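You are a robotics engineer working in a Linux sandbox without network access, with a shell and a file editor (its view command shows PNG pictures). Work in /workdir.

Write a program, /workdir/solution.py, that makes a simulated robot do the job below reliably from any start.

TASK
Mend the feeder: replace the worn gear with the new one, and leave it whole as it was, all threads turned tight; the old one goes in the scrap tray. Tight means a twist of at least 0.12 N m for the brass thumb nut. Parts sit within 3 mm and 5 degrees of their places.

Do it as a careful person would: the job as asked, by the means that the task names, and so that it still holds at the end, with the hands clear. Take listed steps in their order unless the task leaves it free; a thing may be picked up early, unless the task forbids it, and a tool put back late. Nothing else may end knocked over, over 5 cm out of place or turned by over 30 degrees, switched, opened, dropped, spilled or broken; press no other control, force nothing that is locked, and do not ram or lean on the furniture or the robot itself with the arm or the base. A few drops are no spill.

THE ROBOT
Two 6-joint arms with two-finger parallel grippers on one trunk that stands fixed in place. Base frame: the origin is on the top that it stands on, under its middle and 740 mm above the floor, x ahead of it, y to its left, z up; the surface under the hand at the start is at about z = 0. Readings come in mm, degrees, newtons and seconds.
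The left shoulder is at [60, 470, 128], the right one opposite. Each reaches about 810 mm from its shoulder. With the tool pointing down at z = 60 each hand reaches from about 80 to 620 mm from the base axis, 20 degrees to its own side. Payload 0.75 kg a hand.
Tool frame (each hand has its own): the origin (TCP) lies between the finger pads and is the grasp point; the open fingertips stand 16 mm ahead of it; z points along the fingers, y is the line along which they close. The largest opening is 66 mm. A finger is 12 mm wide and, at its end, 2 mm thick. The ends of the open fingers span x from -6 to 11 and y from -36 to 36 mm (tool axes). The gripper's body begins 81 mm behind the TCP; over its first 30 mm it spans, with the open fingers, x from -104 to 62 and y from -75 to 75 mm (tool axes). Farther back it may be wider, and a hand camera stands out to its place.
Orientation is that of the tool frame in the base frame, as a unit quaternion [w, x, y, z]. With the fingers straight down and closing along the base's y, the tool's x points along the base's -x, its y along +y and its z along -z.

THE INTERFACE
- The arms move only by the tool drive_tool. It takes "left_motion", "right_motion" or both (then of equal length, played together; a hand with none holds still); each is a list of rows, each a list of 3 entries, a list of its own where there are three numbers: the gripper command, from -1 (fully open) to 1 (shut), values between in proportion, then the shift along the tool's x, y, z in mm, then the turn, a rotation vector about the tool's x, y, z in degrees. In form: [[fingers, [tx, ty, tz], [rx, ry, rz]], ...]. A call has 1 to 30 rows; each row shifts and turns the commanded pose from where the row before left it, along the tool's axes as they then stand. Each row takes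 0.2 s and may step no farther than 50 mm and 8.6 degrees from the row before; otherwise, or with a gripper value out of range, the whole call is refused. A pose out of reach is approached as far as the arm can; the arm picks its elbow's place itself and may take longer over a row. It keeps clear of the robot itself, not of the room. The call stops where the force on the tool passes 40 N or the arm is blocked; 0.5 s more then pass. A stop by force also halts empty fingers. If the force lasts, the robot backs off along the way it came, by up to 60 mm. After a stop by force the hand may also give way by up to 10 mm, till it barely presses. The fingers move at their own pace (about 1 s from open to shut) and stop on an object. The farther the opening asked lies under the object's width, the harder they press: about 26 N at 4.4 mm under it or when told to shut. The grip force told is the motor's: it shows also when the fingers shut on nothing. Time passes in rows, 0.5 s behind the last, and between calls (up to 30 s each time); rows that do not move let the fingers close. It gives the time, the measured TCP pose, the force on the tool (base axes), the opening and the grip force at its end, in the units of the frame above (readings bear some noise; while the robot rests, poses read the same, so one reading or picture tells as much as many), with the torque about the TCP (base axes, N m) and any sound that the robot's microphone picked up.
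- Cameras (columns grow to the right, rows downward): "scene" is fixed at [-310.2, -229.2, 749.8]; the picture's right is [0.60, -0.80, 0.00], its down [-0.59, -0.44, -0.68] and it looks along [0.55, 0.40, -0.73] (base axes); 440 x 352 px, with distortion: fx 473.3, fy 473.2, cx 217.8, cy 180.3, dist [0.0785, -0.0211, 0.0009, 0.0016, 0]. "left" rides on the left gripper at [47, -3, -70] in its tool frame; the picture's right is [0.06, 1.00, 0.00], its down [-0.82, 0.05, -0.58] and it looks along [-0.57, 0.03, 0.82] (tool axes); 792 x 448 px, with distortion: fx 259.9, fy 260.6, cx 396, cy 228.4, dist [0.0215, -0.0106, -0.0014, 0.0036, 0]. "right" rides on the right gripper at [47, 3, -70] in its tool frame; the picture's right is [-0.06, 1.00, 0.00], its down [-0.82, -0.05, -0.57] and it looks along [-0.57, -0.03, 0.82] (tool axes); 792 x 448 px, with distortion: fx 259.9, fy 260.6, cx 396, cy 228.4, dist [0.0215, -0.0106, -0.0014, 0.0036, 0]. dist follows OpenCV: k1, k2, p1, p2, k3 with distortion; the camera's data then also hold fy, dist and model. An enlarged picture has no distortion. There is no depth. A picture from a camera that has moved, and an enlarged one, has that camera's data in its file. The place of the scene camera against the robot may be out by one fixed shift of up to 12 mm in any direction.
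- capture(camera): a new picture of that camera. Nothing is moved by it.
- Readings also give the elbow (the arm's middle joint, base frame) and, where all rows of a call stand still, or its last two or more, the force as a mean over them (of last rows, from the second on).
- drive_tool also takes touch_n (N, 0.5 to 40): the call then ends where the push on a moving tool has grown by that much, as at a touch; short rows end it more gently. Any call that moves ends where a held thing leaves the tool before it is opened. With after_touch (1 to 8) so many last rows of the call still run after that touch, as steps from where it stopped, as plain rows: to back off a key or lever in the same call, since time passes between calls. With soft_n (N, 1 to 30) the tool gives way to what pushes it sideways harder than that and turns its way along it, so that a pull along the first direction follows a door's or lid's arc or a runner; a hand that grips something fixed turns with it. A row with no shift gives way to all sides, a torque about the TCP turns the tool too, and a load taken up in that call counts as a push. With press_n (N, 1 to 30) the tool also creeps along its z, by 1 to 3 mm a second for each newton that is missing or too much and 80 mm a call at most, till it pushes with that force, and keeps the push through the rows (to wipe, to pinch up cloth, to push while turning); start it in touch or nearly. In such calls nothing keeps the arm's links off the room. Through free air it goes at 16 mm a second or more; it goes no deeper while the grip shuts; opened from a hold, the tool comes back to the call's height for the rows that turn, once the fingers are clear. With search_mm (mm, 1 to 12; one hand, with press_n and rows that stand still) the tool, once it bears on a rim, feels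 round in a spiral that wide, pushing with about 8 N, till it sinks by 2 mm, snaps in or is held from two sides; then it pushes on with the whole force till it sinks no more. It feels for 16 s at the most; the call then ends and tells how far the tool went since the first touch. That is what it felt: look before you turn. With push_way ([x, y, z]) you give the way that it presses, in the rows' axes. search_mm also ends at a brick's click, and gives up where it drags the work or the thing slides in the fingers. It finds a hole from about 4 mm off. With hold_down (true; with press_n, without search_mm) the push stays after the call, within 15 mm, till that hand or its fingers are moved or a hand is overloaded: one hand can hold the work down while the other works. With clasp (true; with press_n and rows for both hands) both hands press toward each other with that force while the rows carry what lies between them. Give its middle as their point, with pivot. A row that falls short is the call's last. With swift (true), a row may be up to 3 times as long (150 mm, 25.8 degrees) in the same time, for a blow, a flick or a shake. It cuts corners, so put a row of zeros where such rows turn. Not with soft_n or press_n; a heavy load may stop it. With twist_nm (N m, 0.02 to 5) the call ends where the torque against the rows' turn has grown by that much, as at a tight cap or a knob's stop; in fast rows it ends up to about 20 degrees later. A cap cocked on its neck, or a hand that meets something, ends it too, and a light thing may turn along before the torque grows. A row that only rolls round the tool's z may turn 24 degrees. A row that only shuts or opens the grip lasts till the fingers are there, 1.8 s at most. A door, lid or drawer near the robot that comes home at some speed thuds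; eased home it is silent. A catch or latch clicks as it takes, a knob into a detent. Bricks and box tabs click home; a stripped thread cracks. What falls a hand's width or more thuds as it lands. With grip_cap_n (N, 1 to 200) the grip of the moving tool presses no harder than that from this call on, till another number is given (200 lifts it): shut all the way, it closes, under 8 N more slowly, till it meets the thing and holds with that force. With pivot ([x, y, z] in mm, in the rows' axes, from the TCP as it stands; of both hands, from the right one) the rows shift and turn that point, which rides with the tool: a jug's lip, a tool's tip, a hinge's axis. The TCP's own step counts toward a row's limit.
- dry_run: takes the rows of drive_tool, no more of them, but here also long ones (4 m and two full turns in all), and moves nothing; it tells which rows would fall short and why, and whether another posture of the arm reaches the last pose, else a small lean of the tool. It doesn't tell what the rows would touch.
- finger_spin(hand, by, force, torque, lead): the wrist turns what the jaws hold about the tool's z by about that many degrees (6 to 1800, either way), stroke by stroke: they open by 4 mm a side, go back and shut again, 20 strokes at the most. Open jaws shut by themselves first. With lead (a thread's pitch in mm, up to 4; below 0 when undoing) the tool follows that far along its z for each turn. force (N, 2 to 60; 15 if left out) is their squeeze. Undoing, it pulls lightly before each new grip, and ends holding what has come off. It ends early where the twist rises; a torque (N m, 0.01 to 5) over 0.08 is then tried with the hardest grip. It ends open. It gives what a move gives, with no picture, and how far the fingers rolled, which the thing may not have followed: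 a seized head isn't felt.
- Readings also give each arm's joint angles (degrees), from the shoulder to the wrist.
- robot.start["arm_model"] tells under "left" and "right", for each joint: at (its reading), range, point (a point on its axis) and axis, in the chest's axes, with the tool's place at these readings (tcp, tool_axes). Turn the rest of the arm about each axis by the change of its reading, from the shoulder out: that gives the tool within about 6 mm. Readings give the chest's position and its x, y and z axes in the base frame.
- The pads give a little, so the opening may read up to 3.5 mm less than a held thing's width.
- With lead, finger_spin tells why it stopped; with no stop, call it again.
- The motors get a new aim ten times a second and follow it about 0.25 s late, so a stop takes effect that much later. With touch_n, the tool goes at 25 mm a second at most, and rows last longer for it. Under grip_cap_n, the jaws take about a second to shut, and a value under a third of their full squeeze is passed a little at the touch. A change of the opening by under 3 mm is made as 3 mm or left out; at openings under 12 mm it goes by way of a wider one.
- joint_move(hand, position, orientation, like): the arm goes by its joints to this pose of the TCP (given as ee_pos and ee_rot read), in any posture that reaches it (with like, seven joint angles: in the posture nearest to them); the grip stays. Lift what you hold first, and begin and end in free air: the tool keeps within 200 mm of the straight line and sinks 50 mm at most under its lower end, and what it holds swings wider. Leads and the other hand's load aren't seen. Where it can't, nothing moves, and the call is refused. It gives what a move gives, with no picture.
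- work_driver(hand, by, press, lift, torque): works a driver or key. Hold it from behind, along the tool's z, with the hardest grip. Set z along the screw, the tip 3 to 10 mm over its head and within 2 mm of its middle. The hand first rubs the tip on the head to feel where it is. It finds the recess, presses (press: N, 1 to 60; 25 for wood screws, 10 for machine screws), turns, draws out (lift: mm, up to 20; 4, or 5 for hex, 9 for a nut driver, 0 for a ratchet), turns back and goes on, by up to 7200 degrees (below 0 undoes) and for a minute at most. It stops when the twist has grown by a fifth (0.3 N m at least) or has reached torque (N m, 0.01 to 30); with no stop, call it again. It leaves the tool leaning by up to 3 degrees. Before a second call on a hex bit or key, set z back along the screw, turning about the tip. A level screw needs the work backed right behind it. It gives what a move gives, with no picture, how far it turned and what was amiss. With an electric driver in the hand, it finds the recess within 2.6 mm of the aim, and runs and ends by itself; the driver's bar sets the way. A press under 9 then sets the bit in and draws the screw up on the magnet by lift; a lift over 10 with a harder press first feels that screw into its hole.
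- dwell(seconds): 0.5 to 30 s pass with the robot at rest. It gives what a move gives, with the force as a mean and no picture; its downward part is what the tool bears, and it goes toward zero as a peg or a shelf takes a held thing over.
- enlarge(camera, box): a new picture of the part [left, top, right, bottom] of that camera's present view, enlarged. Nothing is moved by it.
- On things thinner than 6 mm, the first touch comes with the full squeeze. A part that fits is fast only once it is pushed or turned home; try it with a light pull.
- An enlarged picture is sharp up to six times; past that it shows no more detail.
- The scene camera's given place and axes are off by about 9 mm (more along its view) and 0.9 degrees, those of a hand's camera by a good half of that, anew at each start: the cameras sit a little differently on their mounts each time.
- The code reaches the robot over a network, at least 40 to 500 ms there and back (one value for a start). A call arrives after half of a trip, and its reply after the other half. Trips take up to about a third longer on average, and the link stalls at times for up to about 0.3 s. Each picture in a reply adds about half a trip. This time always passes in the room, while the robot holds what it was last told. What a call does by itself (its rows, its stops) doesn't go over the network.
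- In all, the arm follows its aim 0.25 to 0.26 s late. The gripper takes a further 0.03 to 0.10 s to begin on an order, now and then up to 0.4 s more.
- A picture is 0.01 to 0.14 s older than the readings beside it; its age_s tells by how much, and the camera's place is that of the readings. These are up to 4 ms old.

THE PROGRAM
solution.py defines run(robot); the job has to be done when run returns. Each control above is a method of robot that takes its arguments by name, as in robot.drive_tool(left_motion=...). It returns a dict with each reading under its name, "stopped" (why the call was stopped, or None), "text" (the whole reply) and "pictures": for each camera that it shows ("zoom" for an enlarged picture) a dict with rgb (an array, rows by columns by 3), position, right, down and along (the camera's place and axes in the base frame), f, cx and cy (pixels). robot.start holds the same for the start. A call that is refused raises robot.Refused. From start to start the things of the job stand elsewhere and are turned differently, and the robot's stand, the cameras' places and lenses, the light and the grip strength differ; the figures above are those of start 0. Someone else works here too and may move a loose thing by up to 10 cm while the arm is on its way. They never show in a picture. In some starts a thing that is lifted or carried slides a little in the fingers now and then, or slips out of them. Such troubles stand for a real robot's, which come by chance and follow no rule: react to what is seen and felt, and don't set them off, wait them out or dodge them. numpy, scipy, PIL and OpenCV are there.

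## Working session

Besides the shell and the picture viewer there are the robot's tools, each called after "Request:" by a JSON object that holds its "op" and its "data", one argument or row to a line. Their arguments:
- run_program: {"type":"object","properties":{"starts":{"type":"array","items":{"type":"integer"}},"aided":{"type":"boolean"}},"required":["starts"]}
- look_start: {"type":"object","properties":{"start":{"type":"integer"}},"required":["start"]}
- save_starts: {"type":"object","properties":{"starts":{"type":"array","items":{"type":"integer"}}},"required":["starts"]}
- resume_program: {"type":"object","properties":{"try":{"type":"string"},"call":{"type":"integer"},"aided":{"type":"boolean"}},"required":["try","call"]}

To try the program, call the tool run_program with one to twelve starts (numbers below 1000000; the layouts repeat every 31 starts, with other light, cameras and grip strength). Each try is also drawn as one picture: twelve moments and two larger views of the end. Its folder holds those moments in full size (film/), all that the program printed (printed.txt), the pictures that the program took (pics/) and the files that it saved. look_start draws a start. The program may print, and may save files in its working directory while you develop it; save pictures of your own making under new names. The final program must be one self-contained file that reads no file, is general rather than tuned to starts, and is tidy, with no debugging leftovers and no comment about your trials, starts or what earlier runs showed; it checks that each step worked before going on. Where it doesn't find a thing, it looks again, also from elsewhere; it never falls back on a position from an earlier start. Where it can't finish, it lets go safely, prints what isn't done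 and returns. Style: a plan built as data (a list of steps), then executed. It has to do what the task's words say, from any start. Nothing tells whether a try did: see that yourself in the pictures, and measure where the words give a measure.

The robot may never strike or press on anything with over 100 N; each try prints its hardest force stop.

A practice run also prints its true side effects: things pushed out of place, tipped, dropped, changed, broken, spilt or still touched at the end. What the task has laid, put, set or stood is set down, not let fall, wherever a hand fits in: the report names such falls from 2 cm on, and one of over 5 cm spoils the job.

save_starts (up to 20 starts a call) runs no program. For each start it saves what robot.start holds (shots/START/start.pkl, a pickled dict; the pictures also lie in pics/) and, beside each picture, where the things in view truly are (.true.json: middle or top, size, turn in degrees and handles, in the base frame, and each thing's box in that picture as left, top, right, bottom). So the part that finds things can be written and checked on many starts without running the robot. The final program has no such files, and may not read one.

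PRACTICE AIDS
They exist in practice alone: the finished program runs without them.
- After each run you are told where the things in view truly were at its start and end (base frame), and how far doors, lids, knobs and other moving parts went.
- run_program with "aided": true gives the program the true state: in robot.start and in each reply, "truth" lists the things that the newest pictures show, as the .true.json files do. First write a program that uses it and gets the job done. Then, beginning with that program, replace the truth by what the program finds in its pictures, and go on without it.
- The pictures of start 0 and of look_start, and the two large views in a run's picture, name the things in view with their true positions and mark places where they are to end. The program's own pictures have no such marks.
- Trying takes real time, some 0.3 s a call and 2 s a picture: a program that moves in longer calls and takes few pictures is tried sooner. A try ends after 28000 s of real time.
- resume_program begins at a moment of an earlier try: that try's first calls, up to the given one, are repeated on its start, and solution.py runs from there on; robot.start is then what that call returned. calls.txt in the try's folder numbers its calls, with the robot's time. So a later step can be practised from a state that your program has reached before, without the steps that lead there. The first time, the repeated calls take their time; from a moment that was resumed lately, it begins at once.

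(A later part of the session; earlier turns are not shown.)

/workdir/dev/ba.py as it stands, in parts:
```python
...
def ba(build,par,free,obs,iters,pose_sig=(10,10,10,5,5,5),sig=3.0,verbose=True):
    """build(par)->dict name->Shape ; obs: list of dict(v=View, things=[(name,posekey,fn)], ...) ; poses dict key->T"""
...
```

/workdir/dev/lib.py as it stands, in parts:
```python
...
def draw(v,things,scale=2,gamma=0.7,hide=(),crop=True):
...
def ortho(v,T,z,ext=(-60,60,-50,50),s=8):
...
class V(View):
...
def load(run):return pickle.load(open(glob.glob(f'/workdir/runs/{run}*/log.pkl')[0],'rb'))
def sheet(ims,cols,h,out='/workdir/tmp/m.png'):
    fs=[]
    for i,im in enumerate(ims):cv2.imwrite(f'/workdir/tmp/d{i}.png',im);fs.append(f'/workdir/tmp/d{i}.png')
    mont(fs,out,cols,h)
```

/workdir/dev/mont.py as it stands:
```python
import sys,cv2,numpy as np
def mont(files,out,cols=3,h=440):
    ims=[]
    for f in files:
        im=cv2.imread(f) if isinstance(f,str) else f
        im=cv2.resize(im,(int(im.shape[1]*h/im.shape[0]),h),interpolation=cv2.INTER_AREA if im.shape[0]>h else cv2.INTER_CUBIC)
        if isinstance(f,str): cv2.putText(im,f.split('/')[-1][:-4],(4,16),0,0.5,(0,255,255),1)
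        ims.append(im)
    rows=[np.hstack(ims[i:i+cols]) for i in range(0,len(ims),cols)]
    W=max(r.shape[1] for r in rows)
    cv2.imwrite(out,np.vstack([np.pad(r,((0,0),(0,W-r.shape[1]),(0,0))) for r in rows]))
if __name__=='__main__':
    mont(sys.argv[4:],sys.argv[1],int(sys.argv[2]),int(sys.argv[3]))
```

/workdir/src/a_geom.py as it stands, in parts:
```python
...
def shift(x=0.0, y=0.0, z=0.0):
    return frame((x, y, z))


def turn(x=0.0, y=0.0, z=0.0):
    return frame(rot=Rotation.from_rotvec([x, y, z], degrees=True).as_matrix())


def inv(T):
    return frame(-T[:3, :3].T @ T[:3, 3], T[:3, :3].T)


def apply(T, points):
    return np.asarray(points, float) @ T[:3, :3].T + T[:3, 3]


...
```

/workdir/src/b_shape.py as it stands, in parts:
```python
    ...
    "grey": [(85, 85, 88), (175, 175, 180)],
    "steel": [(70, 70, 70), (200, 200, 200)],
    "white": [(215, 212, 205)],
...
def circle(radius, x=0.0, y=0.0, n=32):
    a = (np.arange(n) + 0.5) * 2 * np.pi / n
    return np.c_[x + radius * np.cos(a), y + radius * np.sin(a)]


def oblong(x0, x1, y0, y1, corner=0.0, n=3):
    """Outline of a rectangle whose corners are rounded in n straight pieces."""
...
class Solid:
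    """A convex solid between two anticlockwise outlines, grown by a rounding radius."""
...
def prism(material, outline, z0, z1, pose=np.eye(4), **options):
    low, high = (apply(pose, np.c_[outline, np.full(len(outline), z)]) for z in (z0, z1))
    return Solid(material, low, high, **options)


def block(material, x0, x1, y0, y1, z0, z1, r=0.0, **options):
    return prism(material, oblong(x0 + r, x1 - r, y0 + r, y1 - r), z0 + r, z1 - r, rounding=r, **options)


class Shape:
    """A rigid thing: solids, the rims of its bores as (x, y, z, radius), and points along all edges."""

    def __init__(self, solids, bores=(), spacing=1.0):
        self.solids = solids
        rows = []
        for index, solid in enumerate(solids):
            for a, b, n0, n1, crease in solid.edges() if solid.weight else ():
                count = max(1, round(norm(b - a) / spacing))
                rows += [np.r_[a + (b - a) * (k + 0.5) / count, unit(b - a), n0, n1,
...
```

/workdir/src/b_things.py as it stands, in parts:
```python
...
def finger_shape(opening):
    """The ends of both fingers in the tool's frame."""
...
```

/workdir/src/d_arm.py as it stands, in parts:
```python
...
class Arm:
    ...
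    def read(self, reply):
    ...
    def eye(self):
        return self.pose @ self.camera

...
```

View /workdir/tmp/m.png

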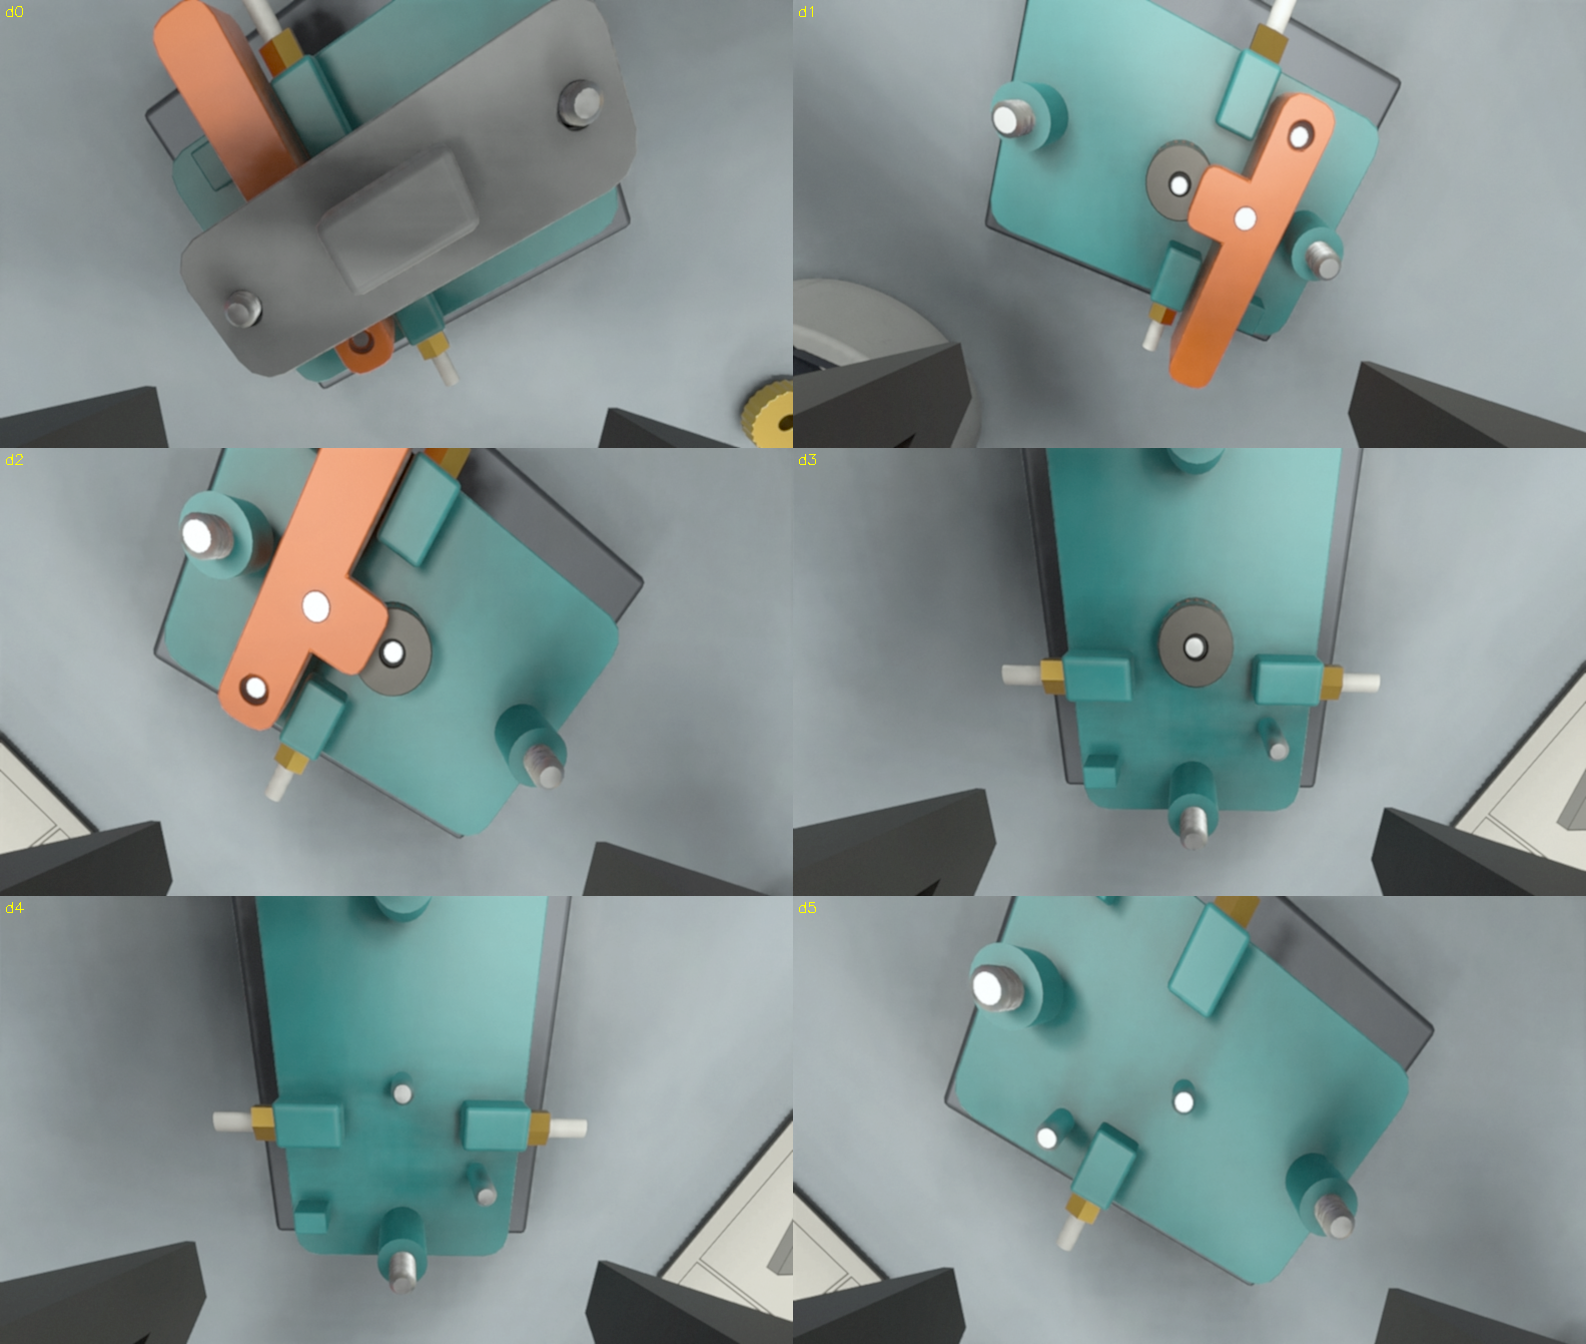

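```bash
cd /workdir; cat dev/ba.py; cat > dev/an13.py <<'E'
from lib import *
L=load('016');ims=[]
E=[e for e in L if e['tag']=='lever'];ims.append(ortho(V(E[0]),E[0]['T'],78,(-10,45,-50,32),8))
ims.append(ortho(V(E[4]),E[4]['T'],78,(-10,45,-50,32),8))
E=[e for e in L if e['tag']=='cover'];ims.append(ortho(V(E[2]),E[2]['T'],86,(-48,48,-41,41),8))
sheet(ims,3,656)
E
python3 dev/an13.py
```

```text
from lib import *
def ba(build,par,free,obs,iters,pose_sig=(10,10,10,5,5,5),sig=3.0,verbose=True):
    """build(par)->dict name->Shape ; obs: list of dict(v=View, things=[(name,posekey,fn)], ...) ; poses dict key->T"""
    views,poses,priors=obs
    par=dict(par);p0=dict(par)
    keys=list(poses);ki={k:i for i,k in enumerate(keys)}
    for reach in iters:
        S=build(par);D={}
        for n in free:
            for eps in(0.003,-0.003):
                q=dict(par);q[n]+=eps;S2=build(q)
                if all(len(S2[k].points)==len(S[k].points) for k in S):break
            D[n]={k:((S2[k].points-S[k].points)/eps,(S2[k].rounding-S[k].rounding)/eps) for k in S if len(S2[k].points)==len(S[k].points)}
        N=len(free)+6*len(keys);blocks=[]
        for v,things in views:
            full=[(S[n],poses[k]@L) for n,k,L,use in things]
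            for i,(n,k,L,use) in enumerate(things):
                if not use:continue
                s,T=full[i]
                p,nr,st,w,keep=v.outline(s,T,full[:i]+full[i+1:])
                if len(p)<3:continue
                seen=apply(T,p);px=v.project(seen);o,c=v.find_edges(px,nr,st,reach)
                pull=np.c_[nr,-(nr*seen[:,:2]).sum(1)/seen[:,2]]*v.f/seen[:,2:]
                pl=pull@T[:3,:3];out=(p-s.points[keep])/np.maximum(s.rounding[keep],1e-9)[:,None]
                Jp=np.array([((D[m][n][0][keep]+out*D[m][n][1][keep,None])*pl).sum(1) if n in D[m] else 0*o for m in free]).T.reshape(len(p),len(free))
                pk=pull@poses[k][:3,:3];Jx=np.c_[pk,np.radians(np.cross(apply(L,p),pk))]
                idx=np.r_[np.arange(len(free)),len(free)+6*ki[k]+np.arange(6)]
                blocks.append((idx,np.c_[Jp,Jx],o,w*c,w))
        x=np.zeros(N)
        for width in np.geomspace(reach*.6,max(.6,reach*.2),4):
            H=np.zeros((N,N));g=np.zeros(N)
            for idx,J,o,w,_ in blocks:
                r=o-J@x[idx];t=w/(1+(r/width)**2)**2/(2.5*width)**2
                H[np.ix_(idx,idx)]+=J.T@(J*t[:,None]);g[idx]+=J.T@(t*o)
            for i,n in enumerate(free):H[i,i]+=1/sig**2;g[i]+=(p0[n]-par[n])/sig**2
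            for k in keys:
                T0,sg=priors.get(k,(poses[k],pose_sig));j=len(free)+6*ki[k]+np.arange(6)
                H[j,j]+=1/np.array(sg,float)**2;g[j]+=twist(inv(poses[k])@T0)/np.array(sg,float)**2
            x=np.linalg.solve(H,g)
        for i,n in enumerate(free):par[n]+=x[i]
        for k in keys:j=len(free)+6*ki[k];poses[k]=poses[k]@untwist(x[j:j+6])
        r=np.concatenate([o-J@x[idx] for idx,J,o,w,_ in blocks]);w=np.concatenate([b[3] for b in blocks]);w0=np.concatenate([b[4] for b in blocks])
        if verbose:print('reach',reach,'share %.3f'%((w0*(w>.3*w0)*(abs(r)<1.5)).sum()/w0.sum()),'med %.3f'%np.median(abs(r[w>.3*w0])),end=' | ')
    sd=np.sqrt(np.diag(np.linalg.inv(H)))
    print();print(' '.join('%s=%.2f(%.2f)'%(n,par[n],sd[i]) for i,n in enumerate(free)))
    return par
```

View /workdir/tmp/m.png

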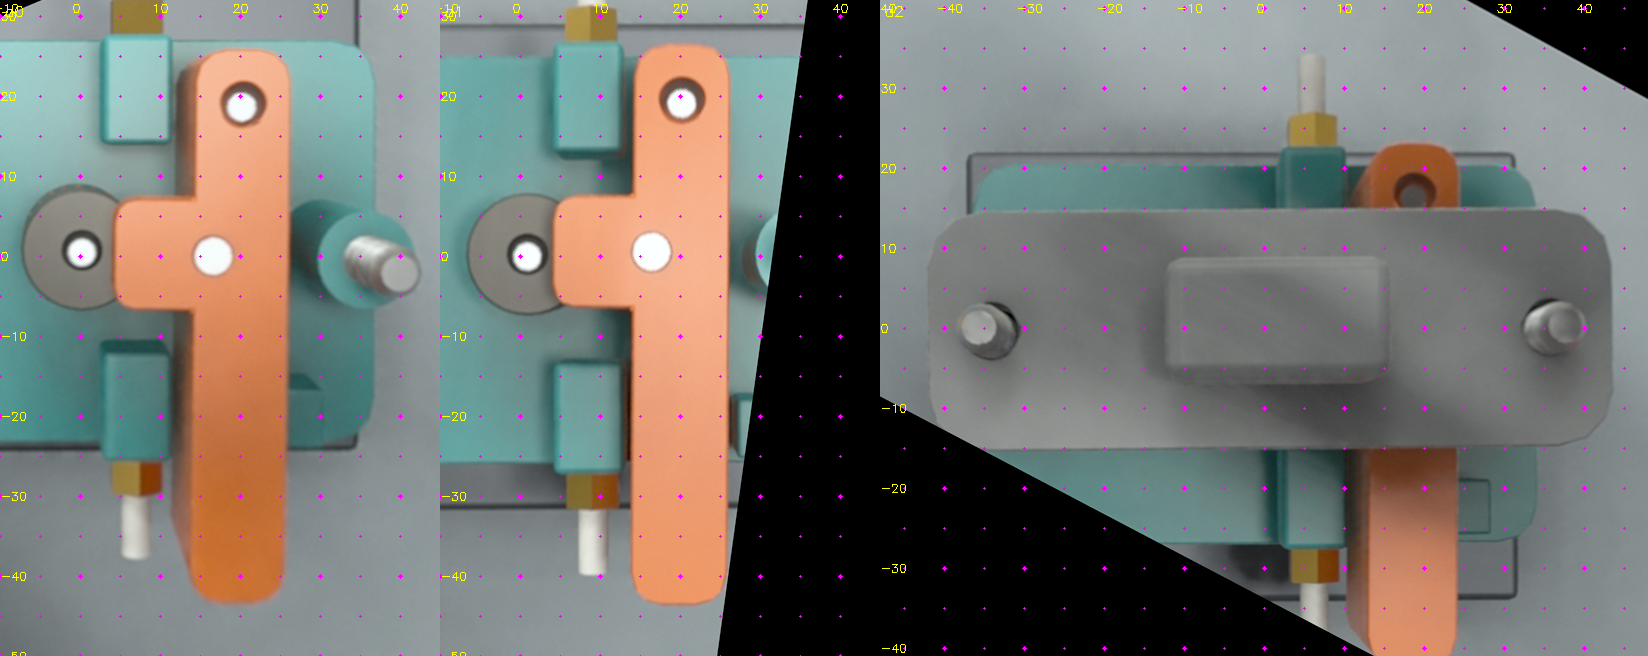

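```bash
cd /workdir; python3 - <<'E'
s=open('src/b_shape.py').read()
s=s.replace('''class Shape:
''','''def cone(material, r0, r1, z0, z1, x=0.0, y=0.0, **options):
    low, high = (np.c_[circle(r, x, y, 16), np.full(16, z)] for r, z in ((r0, z0), (r1, z1)))
    return Solid(material, low, high, **options)


class Shape:
''')
s=s.replace('''    "steel":''','''    "worn": [(60, 55, 52), (140, 132, 125)],
    "steel":''')
open('src/b_shape.py','w').write(s)
E
cat > dev/an14.py <<'E'
from ba import *
par=dict(bx=55,by=45,bz=10,br=1.5,dx=43,dy=29,dc=6,dz0=52,sx0=27.5,sx1=33.5,sy0=-25,sy1=-17,sz=66,
 gx0=3.5,gx1=12.5,gy0=12.5,gy1=29,gz=68,tx=8,tz=64,tr=1.8,ty=43,pr=6,pz=80,str=3,stt=2.1,stz=92,stc=90.5,
 shz=70,sht=2,pinz=76,pint=2,pinx=20,piny=20,
 lx=6,ly0=-64,ly1=6,lc=4,lz=20,lug=-16,lw=7,lugc=3,lb=2.8,lox=0,loy=0,lyaw=0,lz0=.01,ix=-3.6,ir=2.4,
 cx=43,cy=15,cc=6,cz=6,ch=3.6,cox=0,coy=0,cyaw=0,kx=13,ky=7,kz=18,gr=8,gh=14,gb=2.7,gox=0,goy=0)
def build(p):
    g=type('P',(),p)
    S=[block("black",-g.bx,g.bx,-g.by,g.by,0,g.bz,g.br,foot=FOOT),prism("teal",oblong(-g.dx,g.dx,-g.dy,g.dy,g.dc),g.dz0,58),
       block("teal",-29,29,-15,15,14,52,weight=0),block("teal",-47,47,-15,15,10,14,weight=0),block("teal",g.sx0,g.sx1,g.sy0,g.sy1,58,g.sz,.7,crease=True),
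       prism("teal",circle(2.5,n=16),58,g.shz-1,weight=0),prism("steel",circle(g.sht,n=16),g.shz-.2,g.shz,foot=True),
       prism("teal",circle(2.5,20,20,n=16),58,g.pinz-1,weight=0),prism("steel",circle(g.pint,g.pinx,g.piny,n=16),g.pinz-.2,g.pinz)]
    for side in(1,-1):
        o=shift(g.tx,0,g.tz)@turn(x=-90*side)
        S+=[block("teal",g.gx0,g.gx1,*sorted([g.gy0*side,g.gy1*side]),58,g.gz,.7),prism("brass",circle(4,n=6),29,33,o,weight=0),prism("white",circle(g.tr,n=16),33,g.ty,o),
            prism("teal",circle(g.pr,35*side),58,g.pz,crease=True),prism("steel",circle(g.str,35*side,n=16),80,g.stc),cone("steel",g.str,g.stt,g.stc,g.stz,35*side,crease=True)]
    TL=shift(20+g.lox,20+g.loy,58)@turn(z=g.lyaw);TC=shift(g.cox,g.coy,80)@turn(z=g.cyaw)
    Lv=Shape([prism("orange",oblong(-g.lx,g.lx,g.ly0,g.ly1,g.lc),g.lz0,g.lz,TL),prism("orange",oblong(g.lug,0,-20-g.lw,-20+g.lw,g.lugc),15,g.lz,TL),
              prism("steel",circle(g.ir,g.ix,-20,16),g.lz,g.lz+.3,TL)],[(*apply(TL,[0,0,g.lz]),g.lb)])
    C=Shape([prism("grey",oblong(-g.cx,g.cx,-g.cy,g.cy,g.cc,2),0,g.cz,TC),block("grey",-g.kx,g.kx,-g.ky,g.ky,84,80+g.kz,1.5)],[(*apply(TC,[35*s,0,g.cz]),g.ch) for s in(1,-1)])
    G=Shape([prism("worn",circle(g.gr,g.gox,g.goy),58,58+g.gh,crease=True)],[(g.gox,g.goy,58+g.gh,g.gb)],spacing=.5)
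    return dict(F=Shape(S),l=Lv,c=C,g=G,h=finger_shape(65.9))
FOOT=int(sys.argv[1])
L=[e for e in load('016') if e['tag'] in('cover','lever','gear','bare')]
views=[];poses={}
for i,e in enumerate(L):
    poses[i]=e['T'];poses['h%d'%i]=inv(e['cam'])
    views.append((V(e),[('F',i,np.eye(4),1)]+[(p,i,np.eye(4),1) for p in e['parts']]+[('h','h%d'%i,np.eye(4),0)]))
free=[k for k in par if k not in('dx','lz0','br','kx','ky','kz','dz0')]
par=ba(build,par,free,(views,poses,{}),[6,4,3,2.5,2.5],sig=1.5)
S=build(par);ims=[]
for i in(2,5,8,11,16,18):
    v,th=views[i];ims.append(draw(v,[(S[n],poses[k]) for n,k,_,u in th if u],scale=1,hide=[(S['h'],poses['h%d'%i])],crop=False))
sheet(ims,2,448)
E
python3 dev/an14.py 0; python3 dev/an14.py 1
```

```text
reach 6 share 0.919 med 0.273 | reach 4 share 0.924 med 0.239 | reach 3 share 0.926 med 0.236 | reach 2.5 share 0.924 med 0.230 | reach 2.5 share 0.925 med 0.232 | 
bx=55.31(0.13) by=45.25(0.10) bz=10.51(0.42) dy=28.97(0.02) dc=5.95(0.07) sx0=28.29(0.36) sx1=33.50(1.50) sy0=-25.00(1.50) sy1=-17.25(0.50) sz=66.47(1.35) gx0=3.17(0.06) gx1=12.32(0.06) gy0=12.40(0.80) gy1=29.08(0.04) gz=67.64(0.20) tx=7.98(0.03) tz=63.30(0.23) tr=1.82(0.02) ty=43.18(0.09) pr=6.06(0.02) pz=80.32(0.10) str=3.04(0.02) stt=2.06(0.02) stz=92.51(0.13) stc=90.54(1.41) shz=72.11(0.23) sht=1.80(0.02) pinz=76.45(0.40) pint=2.09(0.05) pinx=20.17(0.11) piny=19.52(0.08) lx=5.98(0.02) ly0=-64.02(0.09) ly1=6.02(0.07) lc=3.96(0.11) lz=19.96(0.18) lug=-15.92(0.07) lw=7.06(0.06) lugc=2.96(0.22) lb=2.65(0.07) lox=0.09(0.04) loy=0.32(0.04) lyaw=-0.60(0.04) ix=-3.64(0.06) ir=2.35(0.04) cx=42.68(0.08) cy=14.83(0.03) cc=6.24(0.14) cz=6.62(0.20) ch=3.56(0.05) cox=0.27(0.04) coy=0.50(0.03) cyaw=0.26(0.04) gr=8.02(0.03) gh=13.83(0.21) gb=2.73(0.02) gox=0.03(0.03) goy=0.30(0.02)
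reach 6 share 0.919 med 0.273 | reach 4 share 0.924 med 0.239 | reach 3 share 0.926 med 0.236 | reach 2.5 share 0.924 med 0.230 | reach 2.5 share 0.925 med 0.232 | 
bx=55.31(0.13) by=45.25(0.10) bz=10.51(0.42) dy=28.97(0.02) dc=5.95(0.07) sx0=28.29(0.36) sx1=33.50(1.50) sy0=-25.00(1.50) sy1=-17.25(0.50) sz=66.47(1.35) gx0=3.17(0.06) gx1=12.32(0.06) gy0=12.40(0.80) gy1=29.08(0.04) gz=67.64(0.20) tx=7.98(0.03) tz=63.30(0.23) tr=1.82(0.02) ty=43.18(0.09) pr=6.06(0.02) pz=80.32(0.10) str=3.04(0.02) stt=2.06(0.02) stz=92.51(0.13) stc=90.54(1.41) shz=72.11(0.23) sht=1.80(0.02) pinz=76.45(0.40) pint=2.09(0.05) pinx=20.17(0.11) piny=19.52(0.08) lx=5.98(0.02) ly0=-64.02(0.09) ly1=6.02(0.07) lc=3.96(0.11) lz=19.96(0.18) lug=-15.92(0.07) lw=7.06(0.06) lugc=2.96(0.22) lb=2.65(0.07) lox=0.09(0.04) loy=0.32(0.04) lyaw=-0.60(0.04) ix=-3.64(0.06) ir=2.35(0.04) cx=42.68(0.08) cy=14.83(0.03) cc=6.24(0.14) cz=6.62(0.20) ch=3.56(0.05) cox=0.27(0.04) coy=0.50(0.03) cyaw=0.26(0.04) gr=8.02(0.03) gh=13.83(0.21) gb=2.73(0.02) gox=0.03(0.03) goy=0.30(0.02)
```

View /workdir/tmp/m.png

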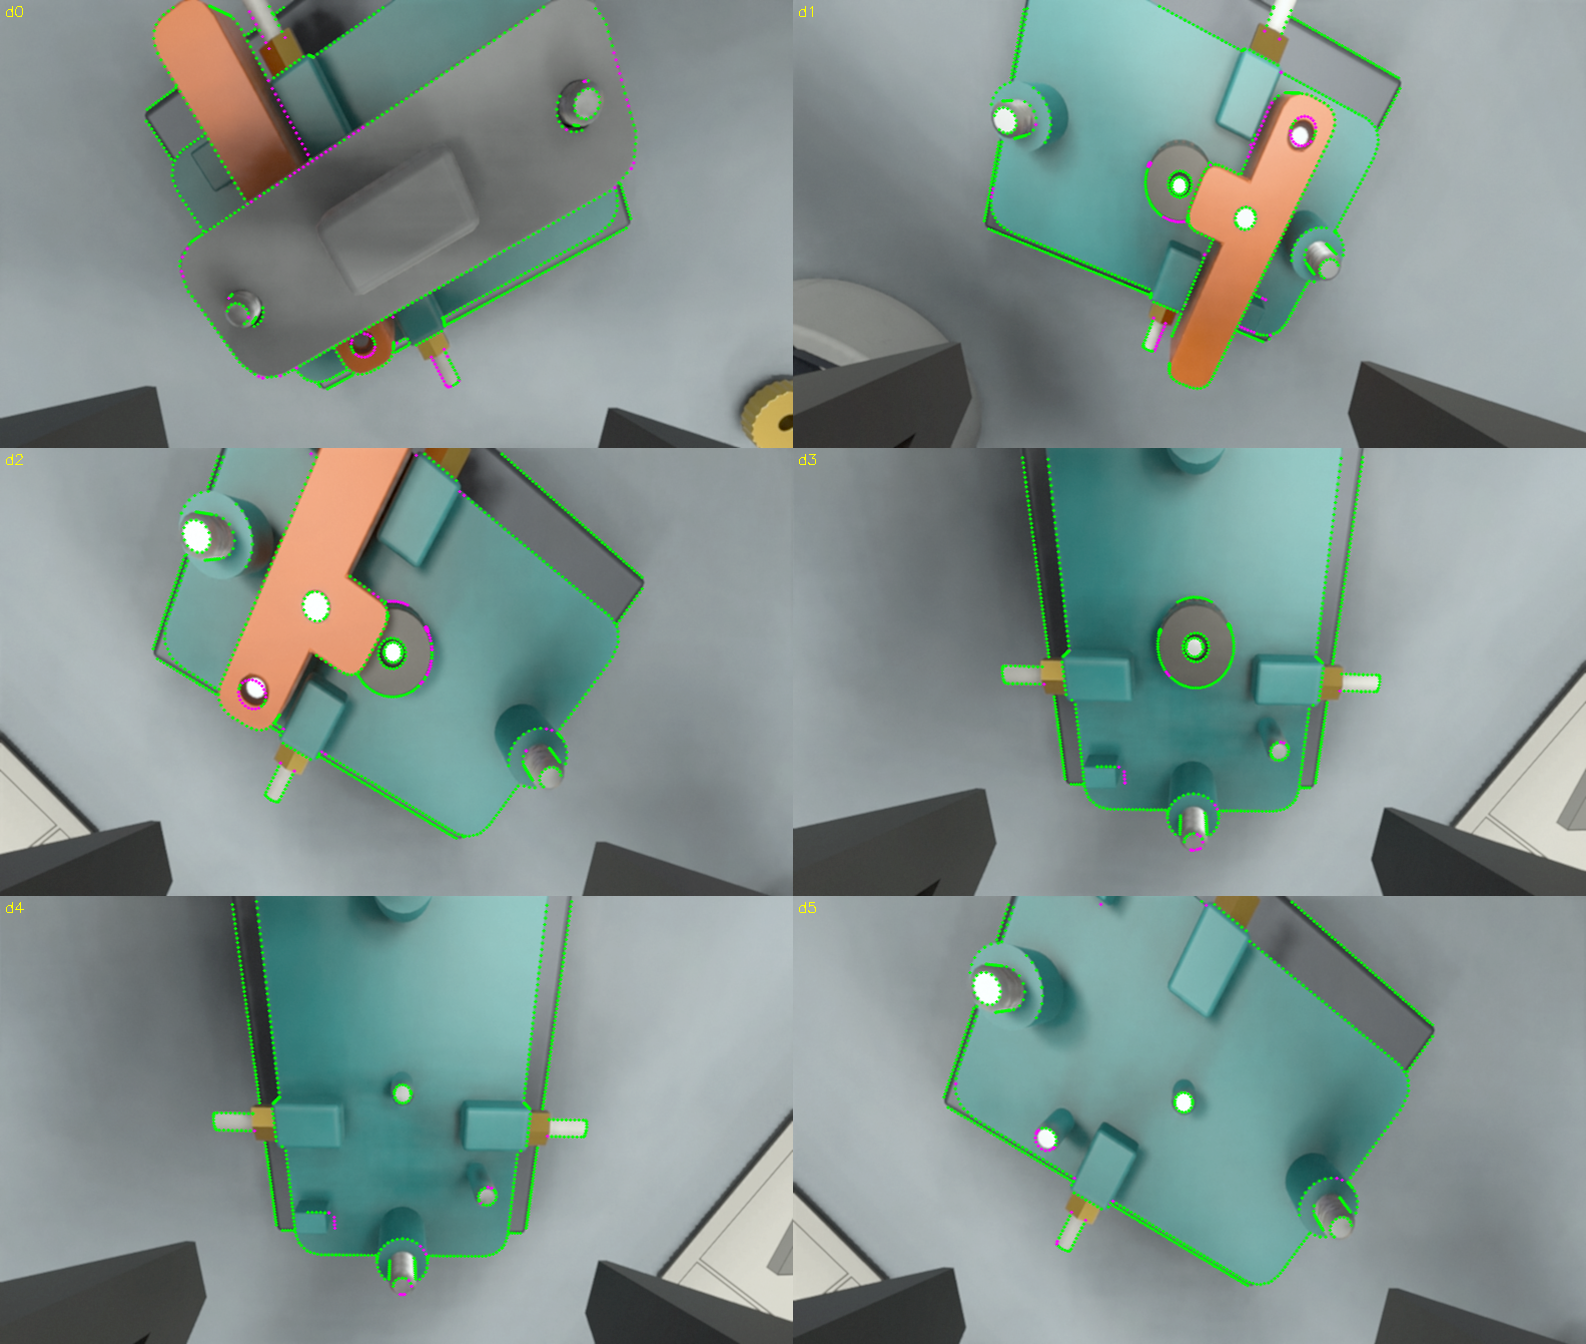

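```bash
cd /workdir; python3 - <<'E'
s=open('dev/an14.py').read()
s=s.replace("pinz=76,pint=2,pinx=20,piny=20","pinz=77.5,pint=1.8,pinx=20,piny=19").replace("ly0=-64,ly1=6","ly0=-63,ly1=7").replace("20+g.loy","19+g.loy").replace("-20-g.lw,-20+g.lw","-19-g.lw,-19+g.lw").replace("g.ix,-20","g.ix,-19").replace("circle(2.5,20,20","circle(2.5,20,19").replace("shz=70,sht=2","shz=72,sht=1.8").replace("lyaw=0,","lyaw=-.6,").replace("loy=0,","loy=.3,")
s=s[:s.index("S=build(par)")]
open('dev/an14.py','w').write(s)
E
python3 dev/an14.py 0; cat > dev/an11.py <<'E'
from lib import *
L=load('016');ims=[]
G=lambda e:(255*(V(e).rgb/255.)**.7).astype(np.uint8)[:,:,::-1]
for t in ('lift c','lift l','lift g'):
    E=[e for e in L if e['tag']==t];ims.append(np.ascontiguousarray(G(E[1])))
E=[e for e in L if e['tag']=='parked']
for k in(1,2,3):ims.append(np.ascontiguousarray(G(E[k])))
sheet(ims,3,340)
E
python3 dev/an11.py
```

```text
reach 6 share 0.938 med 0.259 | reach 4 share 0.940 med 0.230 | reach 3 share 0.943 med 0.225 | reach 2.5 share 0.941 med 0.225 | reach 2.5 share 0.942 med 0.225 | 
bx=55.32(0.13) by=45.25(0.10) bz=10.49(0.42) dy=28.97(0.02) dc=5.95(0.07) sx0=28.29(0.36) sx1=33.50(1.50) sy0=-25.00(1.50) sy1=-17.25(0.50) sz=66.46(1.35) gx0=3.17(0.06) gx1=12.32(0.06) gy0=12.39(0.81) gy1=29.07(0.04) gz=67.68(0.20) tx=7.98(0.03) tz=63.32(0.22) tr=1.82(0.02) ty=43.18(0.09) pr=6.05(0.02) pz=80.33(0.10) str=3.04(0.02) stt=2.06(0.02) stz=92.51(0.13) stc=90.54(1.42) shz=72.21(0.23) sht=1.80(0.02) pinz=77.31(0.30) pint=1.79(0.03) pinx=20.03(0.06) piny=19.04(0.06) lx=5.99(0.02) ly0=-63.06(0.08) ly1=6.97(0.06) lc=3.97(0.11) lz=19.98(0.16) lug=-15.91(0.07) lw=7.04(0.06) lugc=2.96(0.23) lb=2.89(0.02) lox=0.07(0.04) loy=0.37(0.03) lyaw=-0.59(0.04) ix=-3.63(0.06) ir=2.34(0.04) cx=42.67(0.08)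 cy=14.83(0.03) cc=6.24(0.14) cz=6.63(0.20) ch=3.56(0.05) cox=0.27(0.04) coy=0.50(0.03) cyaw=0.26(0.04) gr=8.02(0.03) gh=13.88(0.21) gb=2.73(0.02) gox=0.03(0.03) goy=0.30(0.02)
```

View /workdir/tmp/m.png

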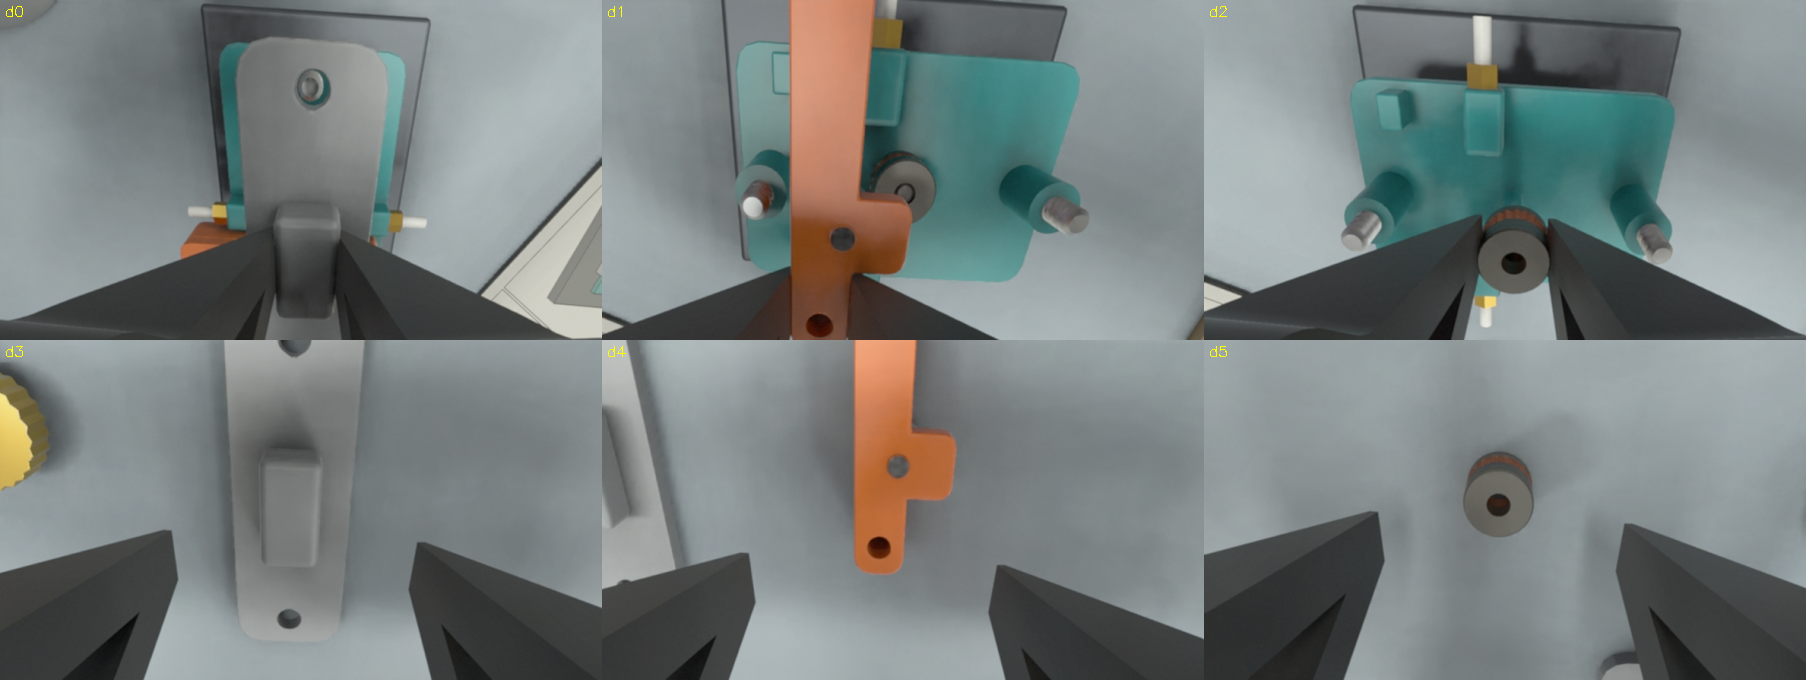

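```bash
cd /workdir; python3 dev/mont.py tmp/m.png 6 230 $(for s in 0 1 3 5 6 7 8 9 10 11 12 13 15 16 17 18 20 22 24 26 29 31 33 35; do echo shots/$s/pics/000_scene.png; done)
```

```text
(no output)
```

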